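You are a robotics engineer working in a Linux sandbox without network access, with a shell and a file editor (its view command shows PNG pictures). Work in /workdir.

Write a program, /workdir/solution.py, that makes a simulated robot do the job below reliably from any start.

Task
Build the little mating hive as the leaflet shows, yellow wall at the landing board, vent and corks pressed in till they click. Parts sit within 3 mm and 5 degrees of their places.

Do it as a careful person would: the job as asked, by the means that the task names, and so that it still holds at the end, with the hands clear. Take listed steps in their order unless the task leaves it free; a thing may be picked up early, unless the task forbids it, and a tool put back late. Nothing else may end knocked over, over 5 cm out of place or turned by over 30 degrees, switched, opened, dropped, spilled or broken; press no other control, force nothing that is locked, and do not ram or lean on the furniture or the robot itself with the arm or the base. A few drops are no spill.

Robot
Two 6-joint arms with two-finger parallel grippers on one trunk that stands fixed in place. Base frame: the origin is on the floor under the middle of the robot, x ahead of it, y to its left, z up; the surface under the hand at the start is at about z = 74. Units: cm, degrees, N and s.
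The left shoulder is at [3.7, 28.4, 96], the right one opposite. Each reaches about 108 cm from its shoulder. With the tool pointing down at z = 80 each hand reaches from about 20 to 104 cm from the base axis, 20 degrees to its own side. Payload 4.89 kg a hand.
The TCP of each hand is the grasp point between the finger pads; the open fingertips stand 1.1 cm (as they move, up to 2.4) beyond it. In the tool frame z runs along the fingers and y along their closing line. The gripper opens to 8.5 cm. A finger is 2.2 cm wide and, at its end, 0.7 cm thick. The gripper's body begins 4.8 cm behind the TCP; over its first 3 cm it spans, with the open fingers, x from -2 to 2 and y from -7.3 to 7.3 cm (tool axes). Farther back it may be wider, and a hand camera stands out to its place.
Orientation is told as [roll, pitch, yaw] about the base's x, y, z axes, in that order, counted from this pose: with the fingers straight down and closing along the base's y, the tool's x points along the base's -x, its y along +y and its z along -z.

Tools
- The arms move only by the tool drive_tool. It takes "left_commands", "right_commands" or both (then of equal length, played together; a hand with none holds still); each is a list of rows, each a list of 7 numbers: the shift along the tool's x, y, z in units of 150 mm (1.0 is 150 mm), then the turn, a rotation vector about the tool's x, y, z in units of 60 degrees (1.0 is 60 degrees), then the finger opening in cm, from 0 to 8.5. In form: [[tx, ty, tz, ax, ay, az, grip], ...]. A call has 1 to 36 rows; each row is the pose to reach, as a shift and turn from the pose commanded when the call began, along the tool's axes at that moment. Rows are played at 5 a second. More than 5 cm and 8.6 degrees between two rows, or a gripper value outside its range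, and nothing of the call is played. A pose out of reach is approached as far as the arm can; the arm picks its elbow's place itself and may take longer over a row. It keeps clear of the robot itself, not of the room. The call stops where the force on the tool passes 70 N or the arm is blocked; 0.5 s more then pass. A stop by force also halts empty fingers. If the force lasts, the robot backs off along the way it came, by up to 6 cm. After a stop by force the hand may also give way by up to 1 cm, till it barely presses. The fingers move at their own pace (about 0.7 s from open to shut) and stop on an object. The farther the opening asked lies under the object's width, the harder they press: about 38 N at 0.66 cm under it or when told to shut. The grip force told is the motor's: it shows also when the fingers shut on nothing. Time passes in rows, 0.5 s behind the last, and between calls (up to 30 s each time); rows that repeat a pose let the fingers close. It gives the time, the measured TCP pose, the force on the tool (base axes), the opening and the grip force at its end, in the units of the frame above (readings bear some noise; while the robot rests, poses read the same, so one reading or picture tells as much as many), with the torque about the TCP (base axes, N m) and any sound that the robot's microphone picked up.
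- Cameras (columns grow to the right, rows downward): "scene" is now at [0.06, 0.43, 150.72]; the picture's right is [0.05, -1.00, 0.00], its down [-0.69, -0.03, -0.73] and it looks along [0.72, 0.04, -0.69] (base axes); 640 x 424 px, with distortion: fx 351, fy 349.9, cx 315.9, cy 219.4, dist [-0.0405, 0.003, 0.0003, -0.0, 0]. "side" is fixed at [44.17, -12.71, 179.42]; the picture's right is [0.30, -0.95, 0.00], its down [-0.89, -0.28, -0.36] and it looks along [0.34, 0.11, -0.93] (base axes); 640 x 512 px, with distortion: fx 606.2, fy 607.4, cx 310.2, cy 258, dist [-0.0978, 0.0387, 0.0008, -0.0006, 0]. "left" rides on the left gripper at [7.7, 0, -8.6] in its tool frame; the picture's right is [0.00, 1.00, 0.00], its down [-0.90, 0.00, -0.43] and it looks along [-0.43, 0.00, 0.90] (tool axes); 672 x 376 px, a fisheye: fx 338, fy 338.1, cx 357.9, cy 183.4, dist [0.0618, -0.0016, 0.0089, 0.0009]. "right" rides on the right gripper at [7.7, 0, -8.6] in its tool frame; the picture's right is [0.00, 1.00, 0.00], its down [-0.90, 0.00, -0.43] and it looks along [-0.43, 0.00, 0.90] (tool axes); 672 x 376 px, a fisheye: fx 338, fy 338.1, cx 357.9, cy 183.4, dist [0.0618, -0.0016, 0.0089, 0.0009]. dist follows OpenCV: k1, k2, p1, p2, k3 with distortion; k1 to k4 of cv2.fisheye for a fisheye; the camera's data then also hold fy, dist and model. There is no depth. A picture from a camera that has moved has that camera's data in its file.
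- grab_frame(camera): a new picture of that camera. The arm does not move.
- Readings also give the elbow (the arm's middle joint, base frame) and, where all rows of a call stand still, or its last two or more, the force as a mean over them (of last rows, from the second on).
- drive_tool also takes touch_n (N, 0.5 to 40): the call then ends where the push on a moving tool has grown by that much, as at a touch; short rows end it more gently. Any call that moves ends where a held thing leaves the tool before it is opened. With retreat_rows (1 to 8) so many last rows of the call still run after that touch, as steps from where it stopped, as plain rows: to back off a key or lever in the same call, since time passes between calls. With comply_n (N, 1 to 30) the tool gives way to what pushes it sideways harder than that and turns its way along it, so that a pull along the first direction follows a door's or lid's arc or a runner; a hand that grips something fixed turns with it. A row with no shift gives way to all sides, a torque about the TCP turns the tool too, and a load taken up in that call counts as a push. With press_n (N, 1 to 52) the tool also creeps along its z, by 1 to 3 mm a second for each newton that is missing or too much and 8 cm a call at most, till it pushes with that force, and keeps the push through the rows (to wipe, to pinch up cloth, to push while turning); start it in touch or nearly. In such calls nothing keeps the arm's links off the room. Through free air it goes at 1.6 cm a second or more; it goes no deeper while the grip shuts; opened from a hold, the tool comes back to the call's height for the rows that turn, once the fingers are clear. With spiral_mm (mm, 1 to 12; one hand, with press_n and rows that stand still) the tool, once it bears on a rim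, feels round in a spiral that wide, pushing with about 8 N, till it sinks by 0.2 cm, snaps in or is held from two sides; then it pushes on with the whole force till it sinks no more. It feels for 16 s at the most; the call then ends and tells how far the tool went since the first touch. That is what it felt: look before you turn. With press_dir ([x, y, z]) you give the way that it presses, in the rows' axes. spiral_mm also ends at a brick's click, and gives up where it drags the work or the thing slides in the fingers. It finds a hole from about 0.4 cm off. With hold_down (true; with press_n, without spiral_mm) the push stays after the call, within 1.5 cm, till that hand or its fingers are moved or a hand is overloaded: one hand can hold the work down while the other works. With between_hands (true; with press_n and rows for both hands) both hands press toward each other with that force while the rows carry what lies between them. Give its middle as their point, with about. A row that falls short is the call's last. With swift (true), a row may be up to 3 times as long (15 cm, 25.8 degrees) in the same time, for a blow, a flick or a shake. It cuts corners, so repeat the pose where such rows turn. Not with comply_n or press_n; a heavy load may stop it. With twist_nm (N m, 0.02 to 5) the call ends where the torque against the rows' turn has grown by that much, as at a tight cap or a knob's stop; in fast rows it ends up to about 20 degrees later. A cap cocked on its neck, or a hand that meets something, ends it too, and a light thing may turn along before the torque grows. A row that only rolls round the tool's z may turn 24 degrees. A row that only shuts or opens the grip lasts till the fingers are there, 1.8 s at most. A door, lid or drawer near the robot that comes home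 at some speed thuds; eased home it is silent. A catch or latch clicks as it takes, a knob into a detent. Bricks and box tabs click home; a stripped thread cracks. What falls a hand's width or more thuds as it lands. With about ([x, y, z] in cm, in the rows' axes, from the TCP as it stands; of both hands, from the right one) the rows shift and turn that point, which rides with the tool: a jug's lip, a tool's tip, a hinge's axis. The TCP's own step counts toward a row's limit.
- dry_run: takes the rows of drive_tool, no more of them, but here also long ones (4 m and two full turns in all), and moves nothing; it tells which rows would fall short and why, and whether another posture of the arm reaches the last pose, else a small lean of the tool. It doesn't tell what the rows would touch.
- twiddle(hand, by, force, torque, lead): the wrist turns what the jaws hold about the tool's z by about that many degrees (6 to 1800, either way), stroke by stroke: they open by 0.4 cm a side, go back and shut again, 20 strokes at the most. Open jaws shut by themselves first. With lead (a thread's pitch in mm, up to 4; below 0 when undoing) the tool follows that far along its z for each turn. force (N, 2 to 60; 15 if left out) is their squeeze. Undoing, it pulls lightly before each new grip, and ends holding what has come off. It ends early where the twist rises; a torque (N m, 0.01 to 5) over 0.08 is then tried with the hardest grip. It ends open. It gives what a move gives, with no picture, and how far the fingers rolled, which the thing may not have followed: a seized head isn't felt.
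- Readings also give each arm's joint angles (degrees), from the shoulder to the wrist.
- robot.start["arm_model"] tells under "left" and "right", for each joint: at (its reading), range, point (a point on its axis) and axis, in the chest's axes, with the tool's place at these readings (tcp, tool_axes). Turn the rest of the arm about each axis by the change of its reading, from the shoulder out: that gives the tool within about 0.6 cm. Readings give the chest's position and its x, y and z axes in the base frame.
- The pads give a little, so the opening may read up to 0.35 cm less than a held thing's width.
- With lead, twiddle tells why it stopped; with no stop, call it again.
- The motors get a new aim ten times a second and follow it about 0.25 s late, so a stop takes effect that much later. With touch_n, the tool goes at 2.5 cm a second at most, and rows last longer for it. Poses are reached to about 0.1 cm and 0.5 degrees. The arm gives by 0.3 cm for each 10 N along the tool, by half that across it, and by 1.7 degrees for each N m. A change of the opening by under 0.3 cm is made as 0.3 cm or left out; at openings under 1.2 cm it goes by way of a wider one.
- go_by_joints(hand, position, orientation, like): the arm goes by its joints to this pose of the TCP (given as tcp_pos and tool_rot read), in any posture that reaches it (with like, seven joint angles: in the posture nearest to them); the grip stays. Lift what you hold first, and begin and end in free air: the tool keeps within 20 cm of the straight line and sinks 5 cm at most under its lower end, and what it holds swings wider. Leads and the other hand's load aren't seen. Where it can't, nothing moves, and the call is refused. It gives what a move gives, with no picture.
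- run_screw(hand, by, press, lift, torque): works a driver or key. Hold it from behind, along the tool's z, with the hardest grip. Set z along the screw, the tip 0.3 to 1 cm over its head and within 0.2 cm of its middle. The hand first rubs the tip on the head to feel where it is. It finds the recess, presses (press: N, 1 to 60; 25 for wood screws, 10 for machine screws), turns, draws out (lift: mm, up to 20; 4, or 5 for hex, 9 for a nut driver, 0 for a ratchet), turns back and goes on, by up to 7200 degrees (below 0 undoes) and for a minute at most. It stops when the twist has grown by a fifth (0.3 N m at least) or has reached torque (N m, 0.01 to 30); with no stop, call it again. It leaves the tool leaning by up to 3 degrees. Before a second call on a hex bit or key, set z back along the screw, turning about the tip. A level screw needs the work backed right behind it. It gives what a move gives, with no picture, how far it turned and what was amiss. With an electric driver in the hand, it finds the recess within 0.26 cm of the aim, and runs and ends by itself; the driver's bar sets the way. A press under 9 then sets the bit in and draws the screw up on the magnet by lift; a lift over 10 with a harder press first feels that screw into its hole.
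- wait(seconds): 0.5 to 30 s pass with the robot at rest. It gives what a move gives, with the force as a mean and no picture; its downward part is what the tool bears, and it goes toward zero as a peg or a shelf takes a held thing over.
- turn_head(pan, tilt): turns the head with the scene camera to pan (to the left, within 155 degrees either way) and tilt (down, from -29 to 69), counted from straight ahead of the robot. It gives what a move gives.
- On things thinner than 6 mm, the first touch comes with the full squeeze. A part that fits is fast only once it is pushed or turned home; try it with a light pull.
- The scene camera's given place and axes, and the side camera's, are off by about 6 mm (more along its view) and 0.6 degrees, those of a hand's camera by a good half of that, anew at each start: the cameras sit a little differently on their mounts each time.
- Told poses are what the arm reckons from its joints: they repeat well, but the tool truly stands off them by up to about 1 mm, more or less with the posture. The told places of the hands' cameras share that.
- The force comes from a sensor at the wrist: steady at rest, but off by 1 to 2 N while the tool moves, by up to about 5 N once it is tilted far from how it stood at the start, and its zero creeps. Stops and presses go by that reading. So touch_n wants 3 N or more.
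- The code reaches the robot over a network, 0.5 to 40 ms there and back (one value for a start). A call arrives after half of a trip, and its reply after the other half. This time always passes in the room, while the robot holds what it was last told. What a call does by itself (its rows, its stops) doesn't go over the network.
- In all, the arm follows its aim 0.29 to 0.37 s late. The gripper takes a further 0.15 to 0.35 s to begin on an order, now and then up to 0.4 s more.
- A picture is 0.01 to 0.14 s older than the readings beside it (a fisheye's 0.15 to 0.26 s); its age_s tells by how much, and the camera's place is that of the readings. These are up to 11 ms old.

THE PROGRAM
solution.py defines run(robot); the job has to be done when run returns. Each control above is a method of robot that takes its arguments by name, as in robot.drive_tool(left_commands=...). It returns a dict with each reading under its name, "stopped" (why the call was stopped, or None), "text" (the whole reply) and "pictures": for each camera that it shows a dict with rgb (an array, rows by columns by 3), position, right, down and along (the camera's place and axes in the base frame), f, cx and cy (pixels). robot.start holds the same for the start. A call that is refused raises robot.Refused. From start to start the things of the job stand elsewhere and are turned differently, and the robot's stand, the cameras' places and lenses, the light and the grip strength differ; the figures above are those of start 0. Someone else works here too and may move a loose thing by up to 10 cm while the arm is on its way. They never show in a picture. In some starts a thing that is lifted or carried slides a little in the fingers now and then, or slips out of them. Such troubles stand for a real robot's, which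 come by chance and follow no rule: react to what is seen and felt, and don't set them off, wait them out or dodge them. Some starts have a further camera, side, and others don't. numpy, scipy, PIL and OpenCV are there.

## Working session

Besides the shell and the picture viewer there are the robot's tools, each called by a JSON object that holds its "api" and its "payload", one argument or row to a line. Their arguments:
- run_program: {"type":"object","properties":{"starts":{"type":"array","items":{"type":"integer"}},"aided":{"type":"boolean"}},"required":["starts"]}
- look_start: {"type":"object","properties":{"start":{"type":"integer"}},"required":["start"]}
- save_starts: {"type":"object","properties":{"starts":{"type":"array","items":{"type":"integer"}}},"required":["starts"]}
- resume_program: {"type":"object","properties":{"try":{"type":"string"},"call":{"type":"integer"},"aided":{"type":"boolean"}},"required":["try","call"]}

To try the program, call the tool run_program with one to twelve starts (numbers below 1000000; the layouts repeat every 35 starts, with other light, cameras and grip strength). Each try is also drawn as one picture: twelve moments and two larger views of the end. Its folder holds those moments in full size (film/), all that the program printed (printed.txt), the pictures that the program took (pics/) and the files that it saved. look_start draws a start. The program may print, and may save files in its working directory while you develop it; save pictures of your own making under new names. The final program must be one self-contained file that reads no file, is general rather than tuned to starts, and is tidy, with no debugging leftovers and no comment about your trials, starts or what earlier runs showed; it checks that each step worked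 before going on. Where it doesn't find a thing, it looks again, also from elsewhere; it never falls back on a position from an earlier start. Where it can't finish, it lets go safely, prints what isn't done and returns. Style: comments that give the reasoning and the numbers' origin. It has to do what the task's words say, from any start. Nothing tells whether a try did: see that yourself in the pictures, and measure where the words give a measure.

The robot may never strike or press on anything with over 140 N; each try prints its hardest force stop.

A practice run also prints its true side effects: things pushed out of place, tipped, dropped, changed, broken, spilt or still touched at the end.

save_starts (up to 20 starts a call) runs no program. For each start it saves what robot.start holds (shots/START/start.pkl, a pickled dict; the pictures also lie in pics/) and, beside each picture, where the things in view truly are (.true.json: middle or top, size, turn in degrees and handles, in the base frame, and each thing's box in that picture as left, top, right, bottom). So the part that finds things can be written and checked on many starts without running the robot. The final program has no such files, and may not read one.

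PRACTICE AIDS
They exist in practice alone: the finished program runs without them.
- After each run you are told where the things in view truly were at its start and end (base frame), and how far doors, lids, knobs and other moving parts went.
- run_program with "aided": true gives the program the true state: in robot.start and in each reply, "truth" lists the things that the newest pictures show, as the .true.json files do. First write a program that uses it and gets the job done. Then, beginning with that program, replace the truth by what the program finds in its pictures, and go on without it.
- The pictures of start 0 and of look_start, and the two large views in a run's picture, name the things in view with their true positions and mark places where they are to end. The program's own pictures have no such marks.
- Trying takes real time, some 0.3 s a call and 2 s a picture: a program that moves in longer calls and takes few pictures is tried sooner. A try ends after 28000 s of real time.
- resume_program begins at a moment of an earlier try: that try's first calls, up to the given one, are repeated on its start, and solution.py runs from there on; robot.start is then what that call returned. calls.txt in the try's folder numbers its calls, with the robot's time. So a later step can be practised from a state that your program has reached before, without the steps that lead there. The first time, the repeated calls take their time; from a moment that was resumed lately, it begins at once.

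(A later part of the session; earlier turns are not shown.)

```bash
cd /workdir && cat src/75_righting.py && sed -n 1,250p src/80_job.py
```

```text
# ---------------------------------------------------------------- planning for a fallen part

# The leans at which a part may be let go.  At small ones it falls onto its foot; from its side it is taken again.
LEANS = {'vent': (0, 20, 35, 50, 65, 75, 90), 'cork': (0, 20, 35, 75, 90), 'feeder': (0, 20, 90)}
WEIGHT = 0.007                              # of a cubic cm: a long wall weighs 1.4 N


class Pinch(Grip):
    """A grip anywhere on a part.  The hand comes to it and leaves it along its fingers."""

    def backed(self, pose, distance):
        return pose @ frame(z=-distance)


def rests(part):
    """The attitudes in which a part may be set on the table, the most upright first, each with its lean."""
    middle = frame(*part.shape.middle)
    return [(abs(lean), raised(part.shape.on_table(middle @ frame(pitch=lean) @ inverse(middle)), -TABLE))
            for size in LEANS.get(part.name, (0,)) for lean in {size, -size}]


def face_pairs(shape):
    """Where a shape has two faces that the fingers can span: frames with y along the closing line, and half sizes."""
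    for one, other, order in itertools.product(shape.boxes, shape.boxes, ([0, 1, 2], [2, 0, 1], [1, 2, 0])):
        low, high = np.maximum(one[0], other[0]), np.minimum(one[1], other[1])
        low[order[1]], high[order[1]] = one[0, order[1]], other[1, order[1]]
        face, half = frame(*(low + high) / 2), (high - low)[order] / 2
        face[:3, :3] = np.eye(3)[:, order]
        if half.min() > 0.1 and half[1] < 3.7 and (not shape.round or order[1] == 1):
            yield face, half * [not shape.round, 1, 1]          # a disc meets the pads along a line


def bites(tips, half):
    """By how much pads with their ends at some poses would have to be off to miss a face."""
    across, along = tips[:, ::2, 0][:, :2], tips[:, ::2, 2][:, :2]
    middle, half = tips[:, ::2, 3][:, :2] - 1.85 * along, half[::2]
    return np.min([*(half + 1.1 * abs(across) + 1.85 * abs(along) - abs(middle)).T,
                   1.1 + abs(across) @ half - abs(dot(middle, across)), 1.85 + abs(along) @ half - abs(dot(middle, along))], 0)


def lowest(poses, boxes):
    """The height of the lowest corner of some boxes, for each of their poses."""
    boxes, up = np.array(boxes), poses[:, 2, :3]
    return (up @ boxes.mean(1).T - abs(up) @ (boxes[:, 1] - boxes[:, 0]).T / 2).min(1) + poses[:, 2, 3]


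def pinches(part, count=2500):
    """Random pinches of a fallen part that allow to set it down more upright, as costs, sides, turns, poses and widths."""
    random, shape, found = np.random.default_rng(0), part.shape, []
    weight = WEIGHT * np.prod(np.diff(shape.boxes, axis=1), -1).sum()
    useful = [(lean, rest) for lean, rest in rests(part) if lean <= max(0, np.degrees(np.arccos(part.pose[2, 2])) - 30)]
    for (face, half), turn in itertools.product(face_pairs(shape), turns(part.name)[:6 if shape.round else 1]):
        tips = screws(random.integers(0, 72, (count, 1)) * 5.0 * np.eye(6)[4]) @ screws(random.integers(0, 2, (count, 1)) * 180.0 * np.eye(6)[5])
        tips[:, :3, 3] = random.uniform(-1, 1, (count, 3)) * (half + 1.2) * [1, 0, 1]
        width, lying = 2 * half[1], part.pose @ turn @ face @ tips
        # Fingers that would end in the table are drawn back to just over it.
        sunk = TABLE + 0.1 - lowest(lying, [slab(1.1, half[1] + 0.65, -1, 0)])
        tips[:, :3, 3] -= tips[:, :3, 2] * np.where(lying[:, 2, 2] < -0.3, np.maximum(sunk, 0) / np.maximum(-lying[:, 2, 2], 0.3), 0)[:, None]
        bite = np.clip(bites(tips, half), 1e-3, 1.5)
        # The weight turns a part between the pads the more easily, the farther off its middle they are.
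        lever = norm((tips[:, :3, 3] - bite[:, None] * tips[:, :3, 2] - carry(inverse(face), shape.middle))[:, ::2])
        poses = face @ tips @ frame(z=-fingertip(width))
        setting = np.min([np.where(lowest(rest @ poses, hand_boxes(width + 0.8)) > 0.1, lean / 15 + 1 + (rest @ poses)[:, 2, 2], np.inf)
                          for lean, rest in useful], 0)
        lying = part.pose @ turn @ poses
        costs = np.where((bite > 0.22) & (lying[:, 2, 2] < 0.1), (0.7 + weight * lever / 3) / bite + setting + 1 + lying[:, 2, 2], np.inf)
        for side in SIDES:
            found += [(cost, side, turn, pose, width) for cost, pose in zip(costs + strain(side, lying, 8), poses) if cost < np.inf]
    return sorted(found, key=lambda pinch: pinch[0])


def stands(bench, part, places, side, grip):
    """Poses at some free places in which a hand can set down a part that it holds by a grip, the best first."""
    others, obstacles = joined([bench.standing([part]), bench.foreign]), bench.obstacles([part])
    for _, rest in rests(part):
        if lowest((rest @ grip.pose)[None], hand_boxes(grip.release)) > 0.03:
            poses = (places[:, None] @ turns(part.name) @ rest).reshape(-1, 4, 4)
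            costs = np.linspace(0, 3, len(poses)) + strain(side, poses @ grip.pose, 7)
            for pose in poses[np.argsort(costs)[:np.isfinite(costs).sum()]][:1500:3]:
                if all(clearance(hand, others) > 1 and clearance(hand, obstacles) > 0
                       for hand in (arm_solids(side, grip.backed(pose @ grip.pose, back), grip.release) for back in (0, 5))):
                    yield pose


def righting(bench, part):
    """The best plan to take a fallen part so that it can be set down more upright, or None."""
    obstacles, own, failures = bench.obstacles([part]), solids(np.eye(4), part.shape.boxes), 0
    places = spare_places(bench, part)
    for cost, side, turn, pose, width in pinches(part):
        if clearance(solids(pose, hand_boxes(width + 0.3)), own) < 0.12:
            continue
        lying = part.pose @ turn @ pose
        for spare in (2.0, 0.8):
            grip = Pinch(pose, width, min(8.5, width + spare), width + 0.8, cost)
            if all(clearance(solids(grip.backed(pose, back), hand_boxes(gap)), own) > 0.12
                   and clearance(arm_solids(side, grip.backed(lying, back), gap), obstacles) > 0.06
                   for gap, back in ((width + 0.3, 0), *((grip.opening, back) for back in (0, 1.5, 3, 5)))):
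                place = next(stands(bench, part, places, side, grip), None)
                if (place is not None and route(side, PARKED[side], grip.backed(lying, 5), grip.opening, joined([]), bench.obstacles())
                        and route(side, raised(lying, 3), raised(place, 3) @ pose, width, solids(inverse(pose), part.shape.boxes), obstacles)):
                    return Plan(side, grip, turn, 0, cost)
                failures += 1
                break
        if failures == 25:
            break
    return None


def dragging(bench, part):
    """How to slide a flat part under the fingertips until it stands over the table's edge and can be pinched there.

    Gives the arm's side, its opening and its poses, or None.  The way has two straight legs; on the first
    the part may still lie on other things.
    """
    start, others = part.middle(), joined([bench.standing([part]), bench.foreign])
    flat = part.shape.on_table(squared(part.shape, part.pose))
    outline = carry(flat, part.shape.edges[:, 0]) - start
    gap = min(5.0, np.sort(part.shape.high - part.shape.low)[1] - 3.2)
    top = start[2] + np.ptp(outline[:, 2]) / 2 + fingertip(gap)

    def shifts(first, second):
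        return np.linspace([*first, 0], [*second, 0], int(norm(np.subtract(first, second)) / 0.6) + 2)

    @functools.cache
    def passable(first, second, lying):
        pose = flat if lying else part.pose
        need = 0.4 if lying else min(0.4, clearance(part.solids(), others) - 0.15)
        return all(clearance(solids(shifted(pose, shift), part.shape.boxes), others) > need for shift in shifts(first, second)[::-2])

    @functools.cache
    def takeable(goal):
        trial = copy.copy(bench)
        trial.parts = [other for other in bench.parts if other is not part]
        return righting(trial, Part(part.name, shifted(flat, [*goal, 0]))) is not None

    # The part's middle stays 2 cm inside the edge.
    goals = [(bench.front + max(2.0, -outline[:, 0].min() - 3) - start[0], y) for y in np.arange(-42, 43, 3.0)]
    goals = [goal for goal in goals if bench.room(start[:2] + goal + [4, 0]) > 5.5 and passable(goal, goal, True)]
    corners = [(x, y) for x in np.arange(-30, 13, 2.0) for y in np.arange(-24, 25, 2.0) if bench.room(start[:2] + [x, y]) > 4]
    for corner, goal in sorted(itertools.product([(0, 0), *corners], goals), key=lambda way: norm(way[0]) + norm(np.subtract(*way))):
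        if passable((0, 0), corner, False) and passable(corner, goal, True) and takeable(goal):
            way = np.vstack([shifts((0, 0), corner), shifts(corner, goal)])
            for yaw, side in itertools.product((0, 45, -45, 90, -90, 135, -135), SIDES):
                poses = np.array([shifted(tool(*start[:2], top, yaw), shift) for shift in way])
                if strain(side, poses, 5).max() < 1 and all(clearance(arm_solids(side, pose, gap), others) > 0.5 for pose in poses[::3]):
                    return side, gap, list(poses)
    return None


# ---------------------------------------------------------------- the job

# Where the hand cameras look from (x, y, tool yaw, tilt): first over the whole table from 42 cm up,
# then, if a part is still missing, from the sides into the gaps between the tall parts.
OUTLOOKS = {'left': [(56, 22, 0, 0), (70, 22, 0, 12), (70, 52, 0, 12), (56, 52, 0, 0)],
            'right': [(56, -8, 0, 0), (70, -8, 0, 12), (70, -38, 0, 12), (56, -38, 0, 0)]}
SIDE_LOOKS = {'left': [(80, 45, -70, 5), (78, 22, -50, 10), (78, 30, 50, 10)],
              'right': [(80, -42, 70, 5), (78, -20, 50, 10), (78, -30, -50, 10)]}
GUIDES = {'gate': ['yellow wall'], 'excluder': ['yellow wall', 'white wall'], 'frame': ['yellow wall', 'white wall']}
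SAG = 3.0                                   # how far a part may slide down the pads before it is out of them
SMALL = 'vent', 'cork', 'gate', 'feeder'    # these could bounce or roll off the table, so they are carried low and slowly
SNAP_FITS = 'vent', 'cork'
DRAG_FORCE = 8                              # several times any flat part's weight, so that the pads' friction wins
SNAP_FORCE = 50                             # push fits take up to 45 N
# The steps by which an end that bears is slid across its slot: as wide as the slots' play, to 3 mm either way.
PROBES = 0.1 * np.diff([0, 1, -1, -2, 0, 2, 3, 1, -1, -3, -1, 1, 0])


class Builder:
    def __init__(self, robot):
        self.robot = robot
        self.arms = {side: Arm(robot, side) for side in SIDES}
        self.bench = Bench()
        self.hive, self.built = None, 0
        self.astray = []                    # parts that are not where they were thought to be

    # ------------------------------------------------------------ moving about

    def held(self, arm):
        return next((part for part in self.bench.parts if part.arm is arm), None)

    def other(self, arm):
        return self.arms['left' if arm.side == 'right' else 'right']

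    def obstacles(self, arm):
        """All that an arm has to keep clear of, with the other hand and its load."""
        other = self.other(arm)
        return joined([self.bench.obstacles(), arm_solids(other.side, other.aim, other.gap),
                       *(moved(other.aim, part.solids()) for part in self.bench.parts if part.arm is other)])

    def way(self, arm, goal, gap):
        load = self.held(arm)
        return route(arm.side, arm.aim, goal, gap, load.solids() if load else joined([]), self.obstacles(arm), SAG if load else 0)

    def travel(self, arm, goal, opening=None):
        gap = max(arm.gap, opening or 0)
        for _ in range(4):                  # the fingers open only where they have room
            if gap > arm.gap + 0.3 and clearance(arm_solids(arm.side, arm.aim, gap), self.bench.obstacles()) < 0.5:
                arm.rise(2.5)
        rows = self.way(arm, goal, gap)
        if rows is None:
            raise Trouble('no free way for the %s arm' % arm.side)
        arm.sweep(rows or [goal], opening)

    def bring_over(self, arm, goal):
        """Carries the held part to over a pose: where the reach allows, so high that a part which slid is still clear."""
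        part = self.held(arm)
        if part.name in SMALL and (rows := skim(arm.side, arm.aim, goal, arm.gap, part.solids(), self.obstacles(arm))):
            arm.sweep(rows)
        self.travel(arm, next((pose for height in (SAG - 0.5, SAG / 2)
                               if spare_reach(arm.side, pose := raised(goal, height)) > 0.5), goal))

    def park(self, arm):
        if norm(between(arm.aim, PARKED[arm.side])) > 1:
            self.travel(arm, PARKED[arm.side])

    def use(self, side):
        """Gives the table to one arm."""
        self.park(self.other(self.arms[side]))
        return self.arms[side]

    # ------------------------------------------------------------ looking

    def look(self, arm):
        return View(arm, self.robot.grab_frame(camera=arm.side)['pictures'][arm.side], self.arms.values())

    def watch(self, arm):
        """Brings the other hand's camera beside the held part, as the holding hand sees a wall only edge on.

        Gives the arms that can now take a picture of the part, the holding one first.
        """
        part, other, sign = self.held(arm), self.other(arm), 1 if arm.side == 'left' else -1
        pose, middle = arm.aim @ part.pose, carry(arm.aim, part.middle())
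        outward = unit(middle[:2] - SHOULDER[:2] * [1, sign])
        swept = joined([arm_solids(arm.side, raised(arm.aim, height), arm.gap) for height in (5, 0, -7, -14)])
        spots = []
        for yaw, distance in itertools.product(range(-120, 121, 15), (30, 36, 42)):
            eye = carry(frame(*middle, yaw), distance * np.array([-0.88, 0, 0.47]))
            spot = tool(*eye, yaw, 30) @ frame(*-EYE)
            # The spot has to lie well to one side of the holding arm, and out of that hand's way up and down.
            if (sign * (eye - middle)[:2] @ [outward[1], -outward[0]] > 18 and spare_reach(other.side, spot) > 1
                    and clearance(arm_solids(other.side, spot, 8.5), swept, 5) > 4):
                face_on = min(0.65, abs(pose[:3, 1] @ unit(eye - middle)))
                spots.append((distance / 100 + abs(yaw - 40 * sign) / 300 - face_on, spot))
        for _, spot in sorted(spots, key=lambda option: option[0])[:5]:
            if self.way(other, spot, 8.5) is not None:
                self.travel(other, spot, 8.5)
                return [arm, other]
        return [arm]

    def look_from(self, outlooks):
        views = []
        for side, spots in outlooks.items():
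            for x, y, yaw, tilt in spots:
                arm, pose = self.use(side), tool(x, y, TABLE + 42, yaw, tilt) @ frame(*-EYE)
                if spare_reach(side, pose) > 0 and self.way(arm, pose, 8.5) is not None:
                    self.travel(arm, pose, 8.5)
                    views.append(self.look(arm))
        return views

    def look_round(self, point):
        """Views of one place from several sides, by the arm that stands nearer to it."""
        side = 'left' if point[1] > 0 else 'right'
        # With a tilt of 5 degrees the camera looks at what lies 24 cm ahead of it.
        spots = [(*carry(frame(*point, yaw=yaw), [-ahead, 0, 0])[:2], yaw, 5)
                 for yaw, ahead in ((0, 30), (-45, 20), (45, 20), (0, 10))]
        return self.look_from({side: spots})

    def look_close(self, point):
        """Views of one place from near by and from up to four sides, as far apart as the reach allows."""
        views, yaws = [], []
        for side in sorted(SIDES, key=lambda side: norm(point - SHOULDER * [1, 1 if side == 'left' else -1, 1])):
            for yaw, distance in itertools.product((0, 90, -90, 170, 45, -45, 135, -135), (24, 32)):
                # The camera looks down at 55 degrees, with the point 10 degrees off its axis, clear of the fingers.
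                spot = tool(*carry(frame(*point, yaw), distance * np.array([-0.57, 0, 0.82])), yaw, 20) @ frame(*-EYE)
                if (len(views) < 4 and all(abs(wrap(yaw - other)) > 40 for other in yaws) and spare_reach(side, spot) > 0.5
                        and clearance(arm_solids(side, spot, 8.5), self.bench.obstacles()) > 2 and spot[2, 3] > point[2] + 9
                        and self.way(self.use(side), spot, 8.5) is not None):
                    self.travel(self.arms[side], spot, 8.5)
                    views.append(self.look(self.arms[side]))
                    yaws.append(yaw)
            if len(views) > 2:
                break
        return views

    def survey(self):
        self.bench = Bench()
        views, fingers = self.look_from(OUTLOOKS), []
        for arm in self.arms.values():
            own = [view for view in views if view.arm is arm]
            if not own:
                raise Trouble('the %s arm cannot look over the table' % arm.side)
            arm.cast = find_cast(own)
            fingers.append(find_mount(arm, own))
        self.bench.take_stock(views, fingers)
        if self.bench.missing():
            self.bench.take_stock(views + self.look_from(SIDE_LOOKS), fingers)
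        if self.bench.missing():
            raise Trouble('not found: ' + ', '.join(self.bench.missing()))
        self.hive = self.bench.named('floor')[0]
        TRACE('surveyed', self)

    def sight(self, views, part, spread=None):
        """Corrects a standing part's pose by pictures.  False if it doesn't show there; then the pose stays.

        A wide search finds some edges anywhere, so it has to find more of them than a fit on the spot.
        """
        before = part.pose
        self.bench.follow(views, part, spread)
        TRACE('sight', self, views, part, before)
        seen = part.support > (0.3 if norm(part.middle() - carry(before, part.shape.middle)) < 0.3 else 0.42)
        part.pose = part.pose if seen else before
        return seen

    def confirm(self, views, part, spread=None):
        if not self.sight(views, part, spread):
            self.astray.append(part)
            raise Trouble('the %s is not where it should be' % part.name)

    def look_at_hive(self, arms, covered):
        """Measures the hive with the first arm's camera, unless the roof covers it, and makes the second picture agree."""
        views = [self.look(arm) for arm in arms]
        if views[covered:]:
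            self.confirm([views[covered]], self.hive)
            fit(views[1:], {self.hive: EXACT}, self.bench.scenery, views[1:])
            TRACE('agree', self, [view.mount for view in views[1:]], self.hive.support)
        return views

    def refind(self, part, views, low, high):
        """Looks for a part within an area, and at the best guesses from near by.  True if it shows."""
        def guesses(views, low, high, *more):
            return self.bench.guesses(part, views, (np.maximum(low, AREA[0]), np.minimum(high, AREA[1])), [*places, *more])

        places = [part.home] + [self.hive.pose @ seat for name, seat in STEPS[self.built:][:1] if name == part.name]
        for guess in distinct(guesses(views, low, high), 3.0)[:2]:
            TRACE('guess', self, guess)
            if guess.support > 0.3:
                # Only a large part that stands upright is sure from afar.
                if guess.support < 0.55 or guess.fallen() or part.shape.round:
                    self.bench.parts.append(guess)
                    close, middle, reach = self.look_close(guess.middle()), guess.middle()[:2], part.shape.radius + 3
                    self.bench.parts.remove(guess)
                    TRACE('close', self, close, part, guess, views)
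                    guess = guesses(close if len(close) > 2 else close + views, middle - reach, middle + reach, guess.pose)[0]
                    TRACE('guess', self, guess)
                if guess.support > 0.4:
                    part.pose = guess.pose
                    return True
        return False

    def search(self, part):
        """Finds a part that was moved or has fallen: round its last place first, then all over the table."""
        if part in self.bench.parts:
            self.bench.parts.remove(part)
        point = part.middle()[:2]
        views = self.look_round(point)
        TRACE('views', self, views, part)
        if not (views and self.refind(part, views, point - 22, point + 22)):
            views += self.look_from(OUTLOOKS)
            tiles = sorted(np.array(list(itertools.product((70, 95), range(-55, 71, 25)))), key=lambda tile: norm(tile - point))
            if not any(self.refind(part, views, tile - 22, tile + 22) for tile in tiles):
                raise Trouble('cannot find the ' + part.name)
        self.bench.parts.append(part)
        self.astray.remove(part)
        self.check_on([other for other in self.bench.parts if other is not part and norm(other.middle()[:2] - point) < 20], views)

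    def check_on(self, parts, views):
        """Notes those parts as astray that should show well in some views and don't."""
        for part in parts:
            if not self.sight(views, part) and part.hits > 60 * part.support and part not in self.astray:
                self.astray.append(part)

    def recheck(self):
        """After a trouble of unknown cause: looks whether everything still stands where it stood."""
        views = self.look_from(OUTLOOKS)
        self.check_on(self.bench.parts, views)
        if not self.astray:
            self.bench.map_table(self.bench.chart(views))

    # ------------------------------------------------------------ taking a part

    def plan(self, part, target, hover, but=()):
        return best_plan(part, target, hover, self.bench.obstacles([part, *but]))

    def take(self, part, plan):
        """Takes a part as planned and lifts it clear."""
        arm, grip = self.use(plan.side), plan.grip
        TRACE('plan', self, part, plan)
        self.travel(arm, grip.backed(part.pose @ grip.pose, 5), grip.opening)
        for _ in range(2):
            self.confirm([self.look(arm)], part)
            pose = part.pose @ grip.pose
            arm.line_up(grip.backed(pose, 5))
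            if arm.move(pose, step=0.5, touch_n=4) or norm(between(arm.pose, pose)[:3]) < 0.25:
                if arm.grasp(grip.width):
                    part.home = part.home if part.fallen() else part.pose
                    part.arm, part.grip, part.pose = arm, grip, inverse(grip.pose)
                    arm.rise(3 if isinstance(grip, Pinch) else lift_for(part))
```

```bash
cd /workdir && sed -n 251,622p src/80_job.py
```

```text
                    return arm
                arm.release(grip.opening)
            arm.sweep(line(arm.side, arm.aim, grip.backed(pose, 5), 2.0))
        self.astray.append(part)
        raise Trouble('could not take the ' + part.name)

    def check_hold(self, views, part):
        """Measures how the part lies between the pads.  It slides and turns mostly in their plane.

        A wide search finds some edges anywhere, so it is believed only if it explains the pictures clearly better.
        """
        pads_plane, before = inverse(part.pose), part.pose

        def scenery(view, _):
            return self.bench.scenery(view, part)

        fit(views, {part: doubt(0.15, 0.03, 0.1, 0.15, 0.6, 0.15, about=pads_plane)}, scenery)
        TRACE('sight', self, views, part, before)
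        for sunk, sizes, tries in ((0, (0.6, 0.03, 1.0, 0.15, 6, 0.15), 4000), (1.5, (1.2, 0.1, 1.8, 3, 22, 2), 30000)):
            guess = Part(part.name, before @ frame(z=-sunk), part.shape, part.arm)
            locate(views, guess, doubt(*sizes, about=pads_plane), scenery, tries)
            TRACE('slid', self, guess.support, between(before, guess.pose), _truth(part.name, guess.seen_from(views[0])))
            if guess.support > max(1.12 * part.support, 0.3):
                part.pose, part.support = guess.pose, guess.support
            if part.support > 0.55:
                break
        if norm(between(inverse(part.grip.pose), part.pose)[3:]) > 7:
            raise Trouble('the %s has turned in the fingers' % part.name)

    # ------------------------------------------------------------ setting a part down

    def lower(self, arm, goal):
        """Goes straight down to the goal, slowly at the end.  Gives the height over it at which the hand was stopped."""
        rows, height = [], arm.aim[2, 3] - goal[2, 3]
        while height > -0.6:
            height -= 0.12 if height < 1.2 else 0.4
            rows.append(raised(goal, height))
        arm.play(rows, touch_n=3)
        arm.aim = raised(goal, arm.aim[2, 3] - goal[2, 3])
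        return arm.pose[2, 3] - goal[2, 3]

    def feel_in(self, arm, seat, entries, drop=0, lean=np.eye(4)):
        """Lowers the held part into its seat, or to the drop's height over it.  True if it got there.

        The slots have no lead-in and half a millimetre of play, and a long part turns between the pads
        under 3 N at its end.  So at the entries it goes down in small steps and reads the force at rest.
        Where it bears, the torque tells on which end; that end is slid to and fro across its slot
        and drawn off the slot's far side, until the push is gone.
        """
        part = self.held(arm)
        half, inward = part.shape.high[0], -1 if part.name == 'roof' else 1
        levels, end = [*entries, 0], drop or -0.6
        height = (arm.aim @ part.pose)[2, 3] - seat[2, 3]
        along, across, tries, wary = 0.0, np.zeros(2), np.zeros(2, int), 0

        def pose(over):
            return seat @ frame(along, across.mean(), over, np.degrees((across[1] - across[0]) / (2 * half))) @ lean @ inverse(part.pose)

        def load():
            arm.move(pose(height), rest=5)
            return np.r_[arm.force @ seat[:3, :3], 100 * arm.torque @ seat[:3, :3]]

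        free = load()
        while height > end:
            clear_to = max([entry + 0.4 for entry in levels if entry - 0.5 < height] + [end])
            if height - clear_to > 0.2 and wary <= 0:
                # Once both ends are well in their slots, only friction can hold the part back.
                depth = min([entry - height for entry in levels if entry > height], default=-1)
                clear_to = max(clear_to, height - 2.2) if 0 < depth < 2.5 else clear_to
                if arm.move(pose(clear_to), step=0.4, touch_n=3 if depth < 2.5 else 10):
                    height = clear_to
                else:
                    height, wary = (arm.pose @ part.pose)[2, 3] - seat[2, 3], 4
                    TRACE('touched', self, height)
                continue
            height, wary = height - 0.15, wary - 1
            while (felt := load() - free)[2] > max(1.6, 14 / half):
                spot = (((arm.pose @ part.pose)[2, 3] - arm.pose[2, 3]) * felt[0] - felt[4]) / felt[2] / half
                TRACE('bears', self, height, felt, spot, along, across)
                if height < max(0.5, drop + 0.15):
                    return True
                ends = np.array([spot < 0.3, spot > -0.3])
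                if tries[ends].max() == len(PROBES):
                    return False
                across[ends] += PROBES[tries[ends].max()]
                tries[ends] = tries[ends].max() + 1
                if height > levels[0] - 2.5:
                    along = np.clip(along + inward * 0.05 * (int(ends[0]) - int(ends[1])), -0.45, 0.45)
                wary = 4
        return drop > 0

    def press_in(self, arm, goal):
        """Lowers a round part into its hole and presses it home.  True if it got into the hole."""
        arm.heard.clear()
        down = (goal[:3, :3].T @ [0, 0, -1]).tolist()
        # The plug is 0.6 cm long, and the catch takes 0.2 cm before its end.
        if self.lower(arm, goal) > 0.4:
            arm.play([arm.aim] * 3, press_n=12, press_dir=down, spiral_mm=5)
        TRACE('lowered', self, arm.pose[2, 3] - goal[2, 3])
        if arm.pose[2, 3] - goal[2, 3] > 0.45 and 'snap' not in arm.heard:
            return False
        arm.play([arm.aim] * 12, press_n=SNAP_FORCE, press_dir=down)
        TRACE('pressed', self, arm.pose[2, 3] - goal[2, 3], arm.force, arm.heard)
        return True

    def press_on(self, part):
        """Presses on top of a part with the shut fingers.  True if it clicks."""
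        _, side, grip = min(takings(part, self.bench.obstacles([part])), key=lambda option: option[0], default=(0, None, None))
        if not side:
            raise Trouble('cannot reach the %s to press it' % part.name)
        # A tilted hand presses with the lower edge of its fingertips.
        arm, pose = self.use(side), part.pose @ grip.pose
        pose[:3, 3] = carry(part.pose, [0, 0, part.shape.high[2]])
        pose = pose @ frame(x=np.sign(pose[2, 0].round(1)) * 1.0, z=-fingertip(0))
        self.travel(arm, raised(pose, 3), 0)
        arm.heard.clear()
        self.lower(arm, pose)
        arm.play([arm.aim] * 15, press_n=SNAP_FORCE + 2, press_dir=(pose[:3, :3].T @ [0, 0, -1]).tolist())
        arm.rise(5)
        return 'snap' in arm.heard

    def let_go(self, arm, place):
        part = self.held(arm)
        arm.release(part.grip.release)
        part.arm, part.pose = None, slid(place, arm.pose @ part.pose)
        arm.sweep(line(arm.side, arm.aim, part.grip.backed(arm.aim, 5), 2.0))

    def put(self, arm, place):
        """Sets the held part on the table, or into its rack."""
        part = self.held(arm)
        entry = RACKS[part.name][-1][1][2] if part.name in RACKS and place[2, 3] > TABLE + 0.2 else 0
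        self.bring_over(self.use(arm.side), raised(place, max(3, entry + 1.6)) @ inverse(part.pose))
        self.check_hold([self.look(each) for each in self.watch(arm)], part)
        goal = place @ inverse(part.pose)
        arm.line_up(raised(goal, max(3, entry + 1.6)))
        if not (self.feel_in(arm, place, [entry]) if entry else self.lower(arm, goal) < 0.8):
            arm.rise(3)
            raise Trouble('cannot set the %s down' % part.name)
        self.let_go(arm, place)
        if part.fallen():
            self.astray.append(part)
        else:
            self.confirm([self.look(arm)], part)

    def set_down(self, arm):
        """Sets the held part on a free place of the table, as upright as the hold allows."""
        part = self.held(arm)
        part.grip = copy.copy(part.grip)
        part.grip.pose = inverse(part.pose)
        self.use(arm.side)
        for place in itertools.islice(stands(self.bench, part, spare_places(self.bench, part), arm.side, part.grip), 0, 60, 4):
            if self.way(arm, raised(place, 3) @ part.grip.pose, arm.gap):
                TRACE('stand', self, place[:3, 3], place[:3, 2])
                return self.put(arm, place)
        raise Trouble('no room to set the %s down' % part.name)

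    def shift(self, part, places):
        """Moves a part to the first of some free places on the table to which it can be brought."""
        for place in places:
            plan = self.plan(part, place, 3.0)
            if plan:
                return self.put(self.take(part, plan), place @ plan.turn)
        raise Trouble('no room to move the %s to' % part.name)

    def clear_way(self, part, target, hover):
        """Sets aside the small things that keep the hand from bringing a part to a target."""
        loose = [other for other in self.bench.named(*MOVABLE) if other is not part]
        plan = None if self.plan(part, target, hover) else self.plan(part, target, hover, loose)
        if plan:
            needed = joined([solids(target, part.shape.boxes)] + [arm_solids(plan.side, pose @ plan.grip.pose, plan.grip.opening)
                                                                  for pose in (part.pose, target @ plan.turn)])
            for other in loose:
                if clearance(other.solids(), needed) < 1.5:
                    self.shift(other, spare_places(self.bench, other, needed[needed[:, 2] < TABLE + 20])[:60:4])

    # ------------------------------------------------------------ building

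    def site_floor(self):
        """Step 1: sets the floor down where every part can be brought to it."""
        for site, in_way in building_sites(self.bench, STEPS[self.built:]):
            TRACE('site', self, site, in_way)
            stays = np.allclose(site, self.hive.pose)
            if stays or self.plan(self.hive, site, 3.0, self.bench.named(*MOVABLE)):
                plate = solids(site, self.hive.shape.boxes)
                for part in in_way:
                    self.shift(part, spare_places(self.bench, part, plate)[:60:4])
                if not stays:
                    self.clear_way(self.hive, site, 3.0)
                    self.shift(self.hive, [site])
                return
        raise Trouble('no place for the hive within reach')

    def seat_pose(self, views, name, seat):
        """Where the seat is now.  Notches and rails go with their walls, which have 1 mm of play lengthwise."""
        slides = []
        for guide in GUIDES.get(name, []):
            nominal = self.hive.pose @ dict(STEPS)[guide]
            wall = Part(guide, nominal)
            fit(views, {wall: doubt(0.1, 0.03, 0.02, 0.1, 0.05, 0.1)}, self.bench.scenery, reaches=(3, 2, 1.5))
            slides.append(between(nominal, wall.pose)[:2])
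        if not slides:
            return self.hive.pose @ seat
        skew = np.degrees((slides[0][0] - slides[-1][0]) / 11.4)
        return self.hive.pose @ shifted(seat, [*np.mean(slides, 0), 0]) @ frame(yaw=skew)

    def off_seat(self, part, seat):
        """How far a part is from a seat, as a share of the allowed 5 degrees and 3 mm (with 0.5 mm for the measure's error)."""
        errors = [between(self.hive.pose @ seat @ turn, part.pose) for turn in turns(part.name)]
        return min(max(norm(error[:3]) / 0.35, norm(error[3:5 if part.shape.round else 6]) / 5) for error in errors)

    def bring(self, part, seat):
        """Takes a part for its seat.  If no arm reaches both, the part or else the hive is moved first."""
        target, hover = target_for(part.name, seat, self.hive), hover_for(part.name, seat)

        def onward(place):
            return any(plans(Part(part.name, place), target, hover, self.bench.obstacles([part])))

        self.clear_way(part, target, hover)
        plan = self.plan(part, target, hover)
        if not plan:
            if part.pose[2, 3] < TABLE + 0.2 and part.name not in ('crown board', 'roof'):
                self.shift(part, filter(onward, spare_places(self.bench, part)[:200:4]))
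            else:
                self.site_floor()
            target = target_for(part.name, seat, self.hive)
            self.clear_way(part, target, hover)
            plan = self.plan(part, target, hover)
        if not plan:
            raise Trouble('no grip reaches both the %s and its place' % part.name)
        return self.take(part, plan), plan, raised(target @ plan.turn, hover)

    def insert(self, part, seat):
        arm, plan, over = self.bring(part, seat)
        hover = hover_for(part.name, seat)
        for _ in range(3):
            self.bring_over(arm, over @ inverse(part.pose))
            lookers = self.watch(arm)
            views = self.look_at_hive(lookers, part.name == 'roof')
            self.check_hold(views, part)
            place = self.seat_pose(views, part.name, seat) @ plan.turn
            # Pads that stand over the gate's face would hold it off the wall, so it leans out and its foot finds the wall.
            lean = inverse(plan.turn) @ frame(y=0.05, roll=3) @ plan.turn if part.name == 'gate' else np.eye(4)
            goal = place @ lean @ inverse(part.pose)
            arm.line_up(raised(goal, hover))
            if (self.press_in(arm, goal) if part.name in SNAP_FITS else
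                    self.feel_in(arm, place, [entry - seat[2, 3] for entry in ENTRIES[part.name]], plan.drop, lean)):
                break
            arm.rise(goal[2, 3] + hover - arm.aim[2, 3])
        else:
            raise Trouble('the %s does not go in' % part.name)
        part.clicked = 'snap' in arm.heard
        self.let_go(arm, place)
        views = self.look_at_hive(lookers, part.name == 'roof')
        if part.name in SNAP_FITS and part.clicked:
            part.pose = self.hive.pose @ seat
        else:
            part.pose = self.hive.pose @ seat @ plan.turn
            self.confirm(views, part, doubt(0.4, 0.15, 0.03, 0.3, 0.3, 1))

    def build_in(self):
        """Does the leaflet's next step."""
        name, seat = STEPS[self.built]
        part = self.bench.nearest(name, self.hive.pose @ seat)
        if self.off_seat(part, seat) > 1:
            self.insert(part, seat)
        TRACE('off seat', self, self.off_seat(part, seat))
        if self.off_seat(part, seat) > 1:
            raise Trouble('the %s sits off its place' % name)
        if name in SNAP_FITS and not part.clicked and not self.press_on(part):
            raise Trouble('the %s does not click' % name)
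        self.bench.parts.remove(part)
        self.hive.shape = self.hive.shape.plus(part.shape, seat)
        self.built += 1

    # ------------------------------------------------------------ after a trouble

    def empty_hands(self):
        """Puts down what a hand still holds: where it came from if it lies in the fingers as it did there, else on the table."""
        for arm in self.arms.values():
            part = self.held(arm)
            if part and arm.holding:
                home = part.home @ inverse(part.pose)
                if (not isinstance(part.grip, Pinch) and spare_reach(arm.side, raised(home, 5)) > 0
                        and hand_room(arm.side, home, part.grip.release, self.bench.obstacles(), 6) > 0.06):
                    part.grip = Grip(inverse(part.pose), part.grip.width, part.grip.opening, part.grip.release, 0)
                    try:
                        self.put(arm, part.home)
                    except Trouble as trouble:
                        print(trouble)
            if part and part.arm and arm.holding:
                self.set_down(arm)
            elif part and part.arm:
                part.arm, part.pose = None, arm.pose @ part.pose
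                self.bench.parts.remove(part)
                self.astray.append(part)

    def drag(self, part, side, opening, poses):
        """Slides a flat part along under the fingertips."""
        arm = self.use(side)
        TRACE('drag', self, side, poses[0][:3, 3], poses[-1][:3, 3])
        self.travel(arm, raised(poses[0], 4), opening)
        self.lower(arm, poses[0])
        part.pose = shifted(part.pose, poses[-1][:3, 3] - poses[0][:3, 3])
        self.astray.append(part)
        for first in range(0, len(poses), 25):
            rows = [raised(pose, arm.aim[2, 3] - pose[2, 3]) for pose in poses[first:first + 25]]
            arm.play([arm.aim] * 4 + rows + rows[-1:] * 2, press_n=DRAG_FORCE)
        arm.rise(5)

    def right(self, part):
        """One move toward getting a fallen part back on its foot."""
        if plan := righting(self.bench, part):
            part.pose = part.pose @ plan.turn
            self.set_down(self.take(part, plan))
        elif way := not part.shape.round and dragging(self.bench, part):
            self.drag(part, *way)
        else:
            raise Trouble('cannot get hold of the fallen ' + part.name)

    def recover(self):
        """Frees the hands, finds out how things stand and stands up what has fallen."""
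        held = any(part.arm for part in self.bench.parts)
        self.empty_hands()
        if not self.astray and not held:
            self.recheck()
        for _ in range(8):
            fallen = [part for part in self.bench.parts if part.fallen()]
            if self.astray:
                self.search(self.astray[0])
            elif fallen:
                self.right(max(fallen, key=lambda part: part.middle()[2]))
            else:
                return
        raise Trouble('things are still out of order')

    def persist(self, step):
        """Does a step, and after a trouble tries again."""
        for attempt in range(8):
            try:
                if attempt and self.hive:
                    self.recover()
                return step()
            except Trouble as trouble:
                print(trouble)
                TRACE('TROUBLE', self, trouble)
        raise Trouble('gave up')

    def finish(self):
        self.empty_hands()
        for arm in self.arms.values():
            self.park(arm)

    def build(self):
        if not self.hive:
            self.persist(self.survey)
            self.persist(self.site_floor)
        while self.built < len(STEPS):
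            TRACE('step', self, self.built, STEPS[self.built][0])
            self.persist(self.build_in)


def run(robot):
    builder = Builder(robot)
    try:
        builder.build()
    except Trouble:
        print('Not built in:', ', '.join(name for name, _ in STEPS[builder.built:]))
    for _ in range(3):
        try:
            return builder.finish()
        except Trouble as trouble:
            print(trouble)
```

```bash
cd /workdir && cat dev/trace.py dev/x_drop.py dev/build.py dev/ed.py dev/sum.py
```

```text
import time as _time, pickle as _pickle, traceback as _tb, io as _io
np.set_printoptions(suppress=True,linewidth=200,precision=2)
LOG=[]; _N=[0]; _T0=_time.time(); _CALLS=[0]; _TRUTH=[None]
def _w(*a):
    with open('log.txt','a') as f: print('%3d'%_CALLS[0],*a,file=f)
def _p(T): return '(%.2f %.2f %.2f y%.1f)'%(*T[:3,3],heading(T))
_CL=('Builder','Arm','Bench','Part','Shape','View','Grip','Plan','Pinch')
class _P(_pickle.Pickler):
    def persistent_id(s,o):
        if isinstance(o,type) and o.__name__ in _CL: return ('class',o.__name__)
        if isinstance(o,_Robot): return ('robot',)
        if isinstance(o,Shape):
            for k,v in SHAPES.items():
                if v is o: return ('shape',k)
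        if isinstance(o,np.ndarray) and o.ndim==3 and o.shape[0]>300 and o.shape[2]==3 and o.shape[1]>300:
            return ('png',cv2.imencode('.png',o)[1].tobytes()) if o.dtype==np.uint8 else ('none',)
def _load(f,robot=None):
    class U(_pickle.Unpickler):
        def persistent_load(s,p):
            return {'class':lambda:globals()[p[1]],'robot':lambda:robot,'shape':lambda:SHAPES[p[1]],'none':lambda:None,
                    'png':lambda:cv2.imdecode(np.frombuffer(p[1],np.uint8),1)}[p[0]]()
    return U(open(f,'rb')).load()
def _dump(o,f):
    with open(f,'wb') as h: _P(h).dump(o)
_NAMES={'floor':'hive floor','yellow wall':'yellow front wall','white wall':'white long wall','end wall':'end wall','frame':'comb frame','excluder':'queen excluder','feeder':'feeder tub','gate':'entrance gate','crown board':'crown board','roof':'hive roof','vent':'vent insert','cork':'cork stopper'}
def _truth(name,T):
    th=_TRUTH[0]
    if not th: return ''
    th=th['things'] if isinstance(th,dict) else th
    sh=SHAPES[name]; c=carry(T,(sh.low+sh.high)/2)
    if name=='floor': c=carry(T,[0,-1.5,6.9])
    ts=[t for t in th if t.get('name')==_NAMES[name]]
    if not ts: return 'no truth'
    t=min(ts,key=lambda t:norm(np.array(t['centre'])-c))
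    return 'TRUE-est %s yaw %.1f tilt %s (est %.1f) z %s'%(T[:3,:3].T@(np.array(t['centre'])-c),(t['yaw']-heading(T)+45)%90-45,t.get('tilt'),np.degrees(np.arccos(min(1,T[2,2]))),t['foot_top_z'])
def TRACE(kind,B,*a):
    if kind=='sight':
        views,part,before=a; view=views[0]; _N[0]+=1
        _w('  sight#%d'%_CALLS[0],part.name,'held' if part.arm else '','sup %.2f hits %d'%(part.support,part.hits)+' +'*(len(views)>1),between(before,part.pose),_truth(part.name,part.seen_from(view)))
        _dump((B,views,part,before),'v%03d_%s.pkl'%(_CALLS[0],part.name.replace(' ','_')))
    elif kind=='surveyed': _dump(B,'surveyed.pkl'); _w('SURVEY',[x.mount for x in B.arms.values()],['%s %.2f'%(p.name[:4],p.support) for p in B.bench.parts])
    elif kind=='off seat':
        th=_TRUTH[0]; th=th and (th['things'] if isinstance(th,dict) else th); name,seat=STEPS[B.built]; e=''
        fl=[t for t in th or [] if t['name']=='hive floor']; ts=[t for t in th or [] if t['name']==_NAMES[name]]
        if fl and ts:
            F=frame(*fl[0]['centre'],fl[0]['yaw'])@frame(0,1.5,-6.9); sh=SHAPES[name]; c=carry(seat,(sh.low+sh.high)/2)
            t=min(ts,key=lambda t:norm(carry(inverse(F),t['centre'])-c)); e='TRUE %s yaw %.1f tilt %s'%(carry(inverse(F),t['centre'])-c,(t['yaw']-fl[0]['yaw']+45)%90-45,t.get('tilt'))
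        _w('   off seat %.2f'%a[0],name,e)
    elif kind=='guess': g=a[0]; _w('  guess',g.name,g.middle(),'up',g.pose[:3,2],'sup %.2f hits %d'%(g.support,g.hits),_truth(g.name,g.pose))
    elif kind=='close': _dump((B,*a,_TRUTH[0]),'close%03d.pkl'%_CALLS[0])
    elif kind=='views': _dump((B,*a),'views%03d.pkl'%_CALLS[0])
    elif kind=='step': _dump(B,'ck%03d.pkl'%_CALLS[0]); _w('STEP',*a,'t=%.0f'%(_time.time()-_T0))
    elif kind=='plan':
        part,plan=a; g=plan.grip.pose
        _w('PLAN',part.name,_p(part.pose),plan.side,'grip',g[:3,3],'tilt %.0f'%np.degrees(np.arcsin(g[2,0])) if type(plan.grip) is Grip else 'PINCH w%.1f along %s close %s; world along %s'%(plan.grip.width,g[:3,2],g[:3,1],(part.pose@g)[:3,2]),'drop',plan.drop,'cost %.1f'%plan.cost)
    elif kind=='site': _w('SITE',_p(a[0]),[p.name for p in a[1]])
    elif kind=='text': _w('  ',[l for l in a[0].text.split('\n') if not any(k in l for k in('tcp_pos','joint','elbow','chest','head','torque','rot')) and not l.startswith('left_' if a[0].side=='right' else 'right_')])
    else: _w('  ',kind,*[round(float(x),2) if isinstance(x,(float,np.floating)) else x for x in a])
class _Robot:
    def __init__(s,r): s.r=r; s.start=r.start; s.Refused=r.Refused
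    def __getattr__(s,k):
        def call(**kw):
            _CALLS[0]+=1; out=getattr(s.r,k)(**kw)
            if out.get('truth'): _TRUTH[0]=out['truth']
            with open('replies.txt','a') as f: print(_CALLS[0],k,{a:(len(b) if 'commands' in a else b) for a,b in kw.items()},out['text'].replace('\n',' | '),file=f)
            snd=[l for l in out['text'].split('\n') if any(w in l.lower() for w in('sound','click','thud','heard'))]
            if snd: _w('   SOUND',[x[:160] for x in snd])
            if out.get('stopped') and 'changed by' not in str(out['stopped']): _w('   STOP',out['stopped'])
            return out
        return call
_run=run; _Builder=Builder
def run(robot):
    global Builder
    robot=_Robot(robot)
    if RESUME:
        B=_load(RESUME,robot); _CALLS[0]=int(RESUME[-7:-4]) if RESUME[-8]=='k' else int(RESUME[-8:-4])
        _Builder.__new__=lambda cls,*a: B if a and a[0] is robot else object.__new__(cls)
        _Builder.__init__=lambda s,r: None
    try: _run(robot)
    except Exception: _w(_tb.format_exc()); print(_tb.format_exc()[-600:])
    _w('END t=%.0f'%(_time.time()-_T0))
# dev only: lets the held part go after 6..16 cm of carry. DROP_P: chance per take, DROP_NAMES: parts, DROP_MAX per part
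DROP_P=globals().get('DROP_P',0.4); DROP_NAMES=globals().get('DROP_NAMES'); DROP_MAX=globals().get('DROP_MAX',1); DROP_RANGE=globals().get('DROP_RANGE',(6,16))
_rng=np.random.default_rng(int(_time.time()*1000)%100000); _grasp0,_play0,_take0=Arm.grasp,Arm.play,Builder.take; _DUE={}; _CUR=[None]; _DONE={}
def _take(s,part,plan):
    _CUR[0]=part; return _take0(s,part,plan)
def _grasp(s,width):
    ok=_grasp0(s,width); p=_CUR[0]; _DUE.pop(s.side,None)
    if ok and (not DROP_NAMES or p.name in DROP_NAMES) and _DONE.get(id(p),0)<DROP_MAX:
        _DONE[id(p)]=_DONE.get(id(p),0)+1
        if _rng.random()<DROP_P: _DUE[s.side]=_rng.uniform(*DROP_RANGE)
    return ok
def _play(s,poses,opening=None,**o):
    if s.holding and s.side in _DUE and not o:
        run=np.cumsum(norm(np.diff([p[:3,3] for p in [s.aim,*poses]],axis=0)))
        if run[-1]>_DUE[s.side]:
            k=int(np.argmax(run>_DUE[s.side])); w=s.holding; s.holding=0.0; _w('INDUCED DROP',_CUR[0].name,'due %.1f'%_DUE.pop(s.side))
            use=poses[:k+3]; use+=[use[-1]]*(k+5-len(use))
            rows=[between(s.aim,p) for p in use]
            cmd=[[*map(float,r[:3]/15),*map(float,r[3:]/60),0.0 if i<k else min(8.5,w+.8)] for i,r in enumerate(rows)]
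            s.note(s.robot.drive_tool(**{s.side+'_commands':cmd})); s.aim=s.pose if s.stopped else use[-1]
            _play0(s,[s.aim],0)
            if s.gap>w-.35: s.holding=s.gap; _w('  still held'); return _play0(s,line(s.side,s.aim,poses[-1],2.0))
            raise Trouble('the part slipped out of the %s hand'%s.side)
        _DUE[s.side]-=run[-1]
    return _play0(s,poses,opening,**o)
Builder.take,Arm.grasp,Arm.play=_take,_grasp,_play
"""dev: concatenates src/*.py (and optionally dev tails; a .pkl argument is a checkpoint to resume) into solution.py"""
import sys,glob,os
def source(*args):
    ck=[os.path.abspath(a) for a in args if a.endswith('.pkl')]; tails=[a for a in args if a.endswith('.py')]
    s=''.join(open(f).read() for f in sorted(glob.glob('/workdir/src/*.py')))
    if tails: return s+'\n\nRESUME=%r\n'%(ck[0] if ck else None)+''.join('\n\n'+open(t).read() for t in tails)
    return ''.join(l for l in s.splitlines(True) if not l.strip().startswith(('TRACE(','LOG.append(')))
if __name__=='__main__':
    s=source(*sys.argv[1:]); compile(s,'solution.py','exec'); open('/workdir/solution.py','w').write(s); print(len(s.splitlines()),'lines')
def ed(name,*pairs):
    import glob
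    p=glob.glob('/workdir/src/%s*.py'%name)[0] if name[0].isdigit() else '/workdir/'+name; s=open(p).read()
    for a,b in zip(pairs[::2],pairs[1::2]):
        if isinstance(a,tuple):
            i=s.index(a[0]); j=s.index(a[1],i) if a[1] else len(s); s=s[:i]+b+s[j:]
        else:
            assert s.count(a)==1,(s.count(a),a); s=s.replace(a,b)
    open(p,'w').write(s)
import sys,glob,re
for d in sorted(glob.glob('/workdir/runs/%s_*'%sys.argv[1]),key=lambda d:int(d.split('start')[-1].split('_')[0])):
    try: L=open(d+'/log.txt').read().split('\n')
    except FileNotFoundError: print(d,'no log'); continue
    print('==',d.split('/')[-1],[l for l in L if 'STEP' in l][-1:],L[-2])
    step=''; nb=0; last=''
    for l in L:
        if 'STEP' in l: 
            if nb>5: print('    many probes',step,nb)
            step=' '.join(l.split()[2:-1]); nb=0
        if 'PLAN' in l: last=l.split('PLAN')[1].split('(')[0]
        if 'bears' in l: nb+=1
        if any(k in l for k in('TROUBLE','Traceback','Error','thud','found','tried','NOTE')) or ('STOP' in l): print('  ',last,re.sub(r' +',' ',l)[:170])
        m=re.search(r'off seat ([\d.]+)',l)
        if m and float(m[1])>.7: print('  ',step,l.strip())
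```

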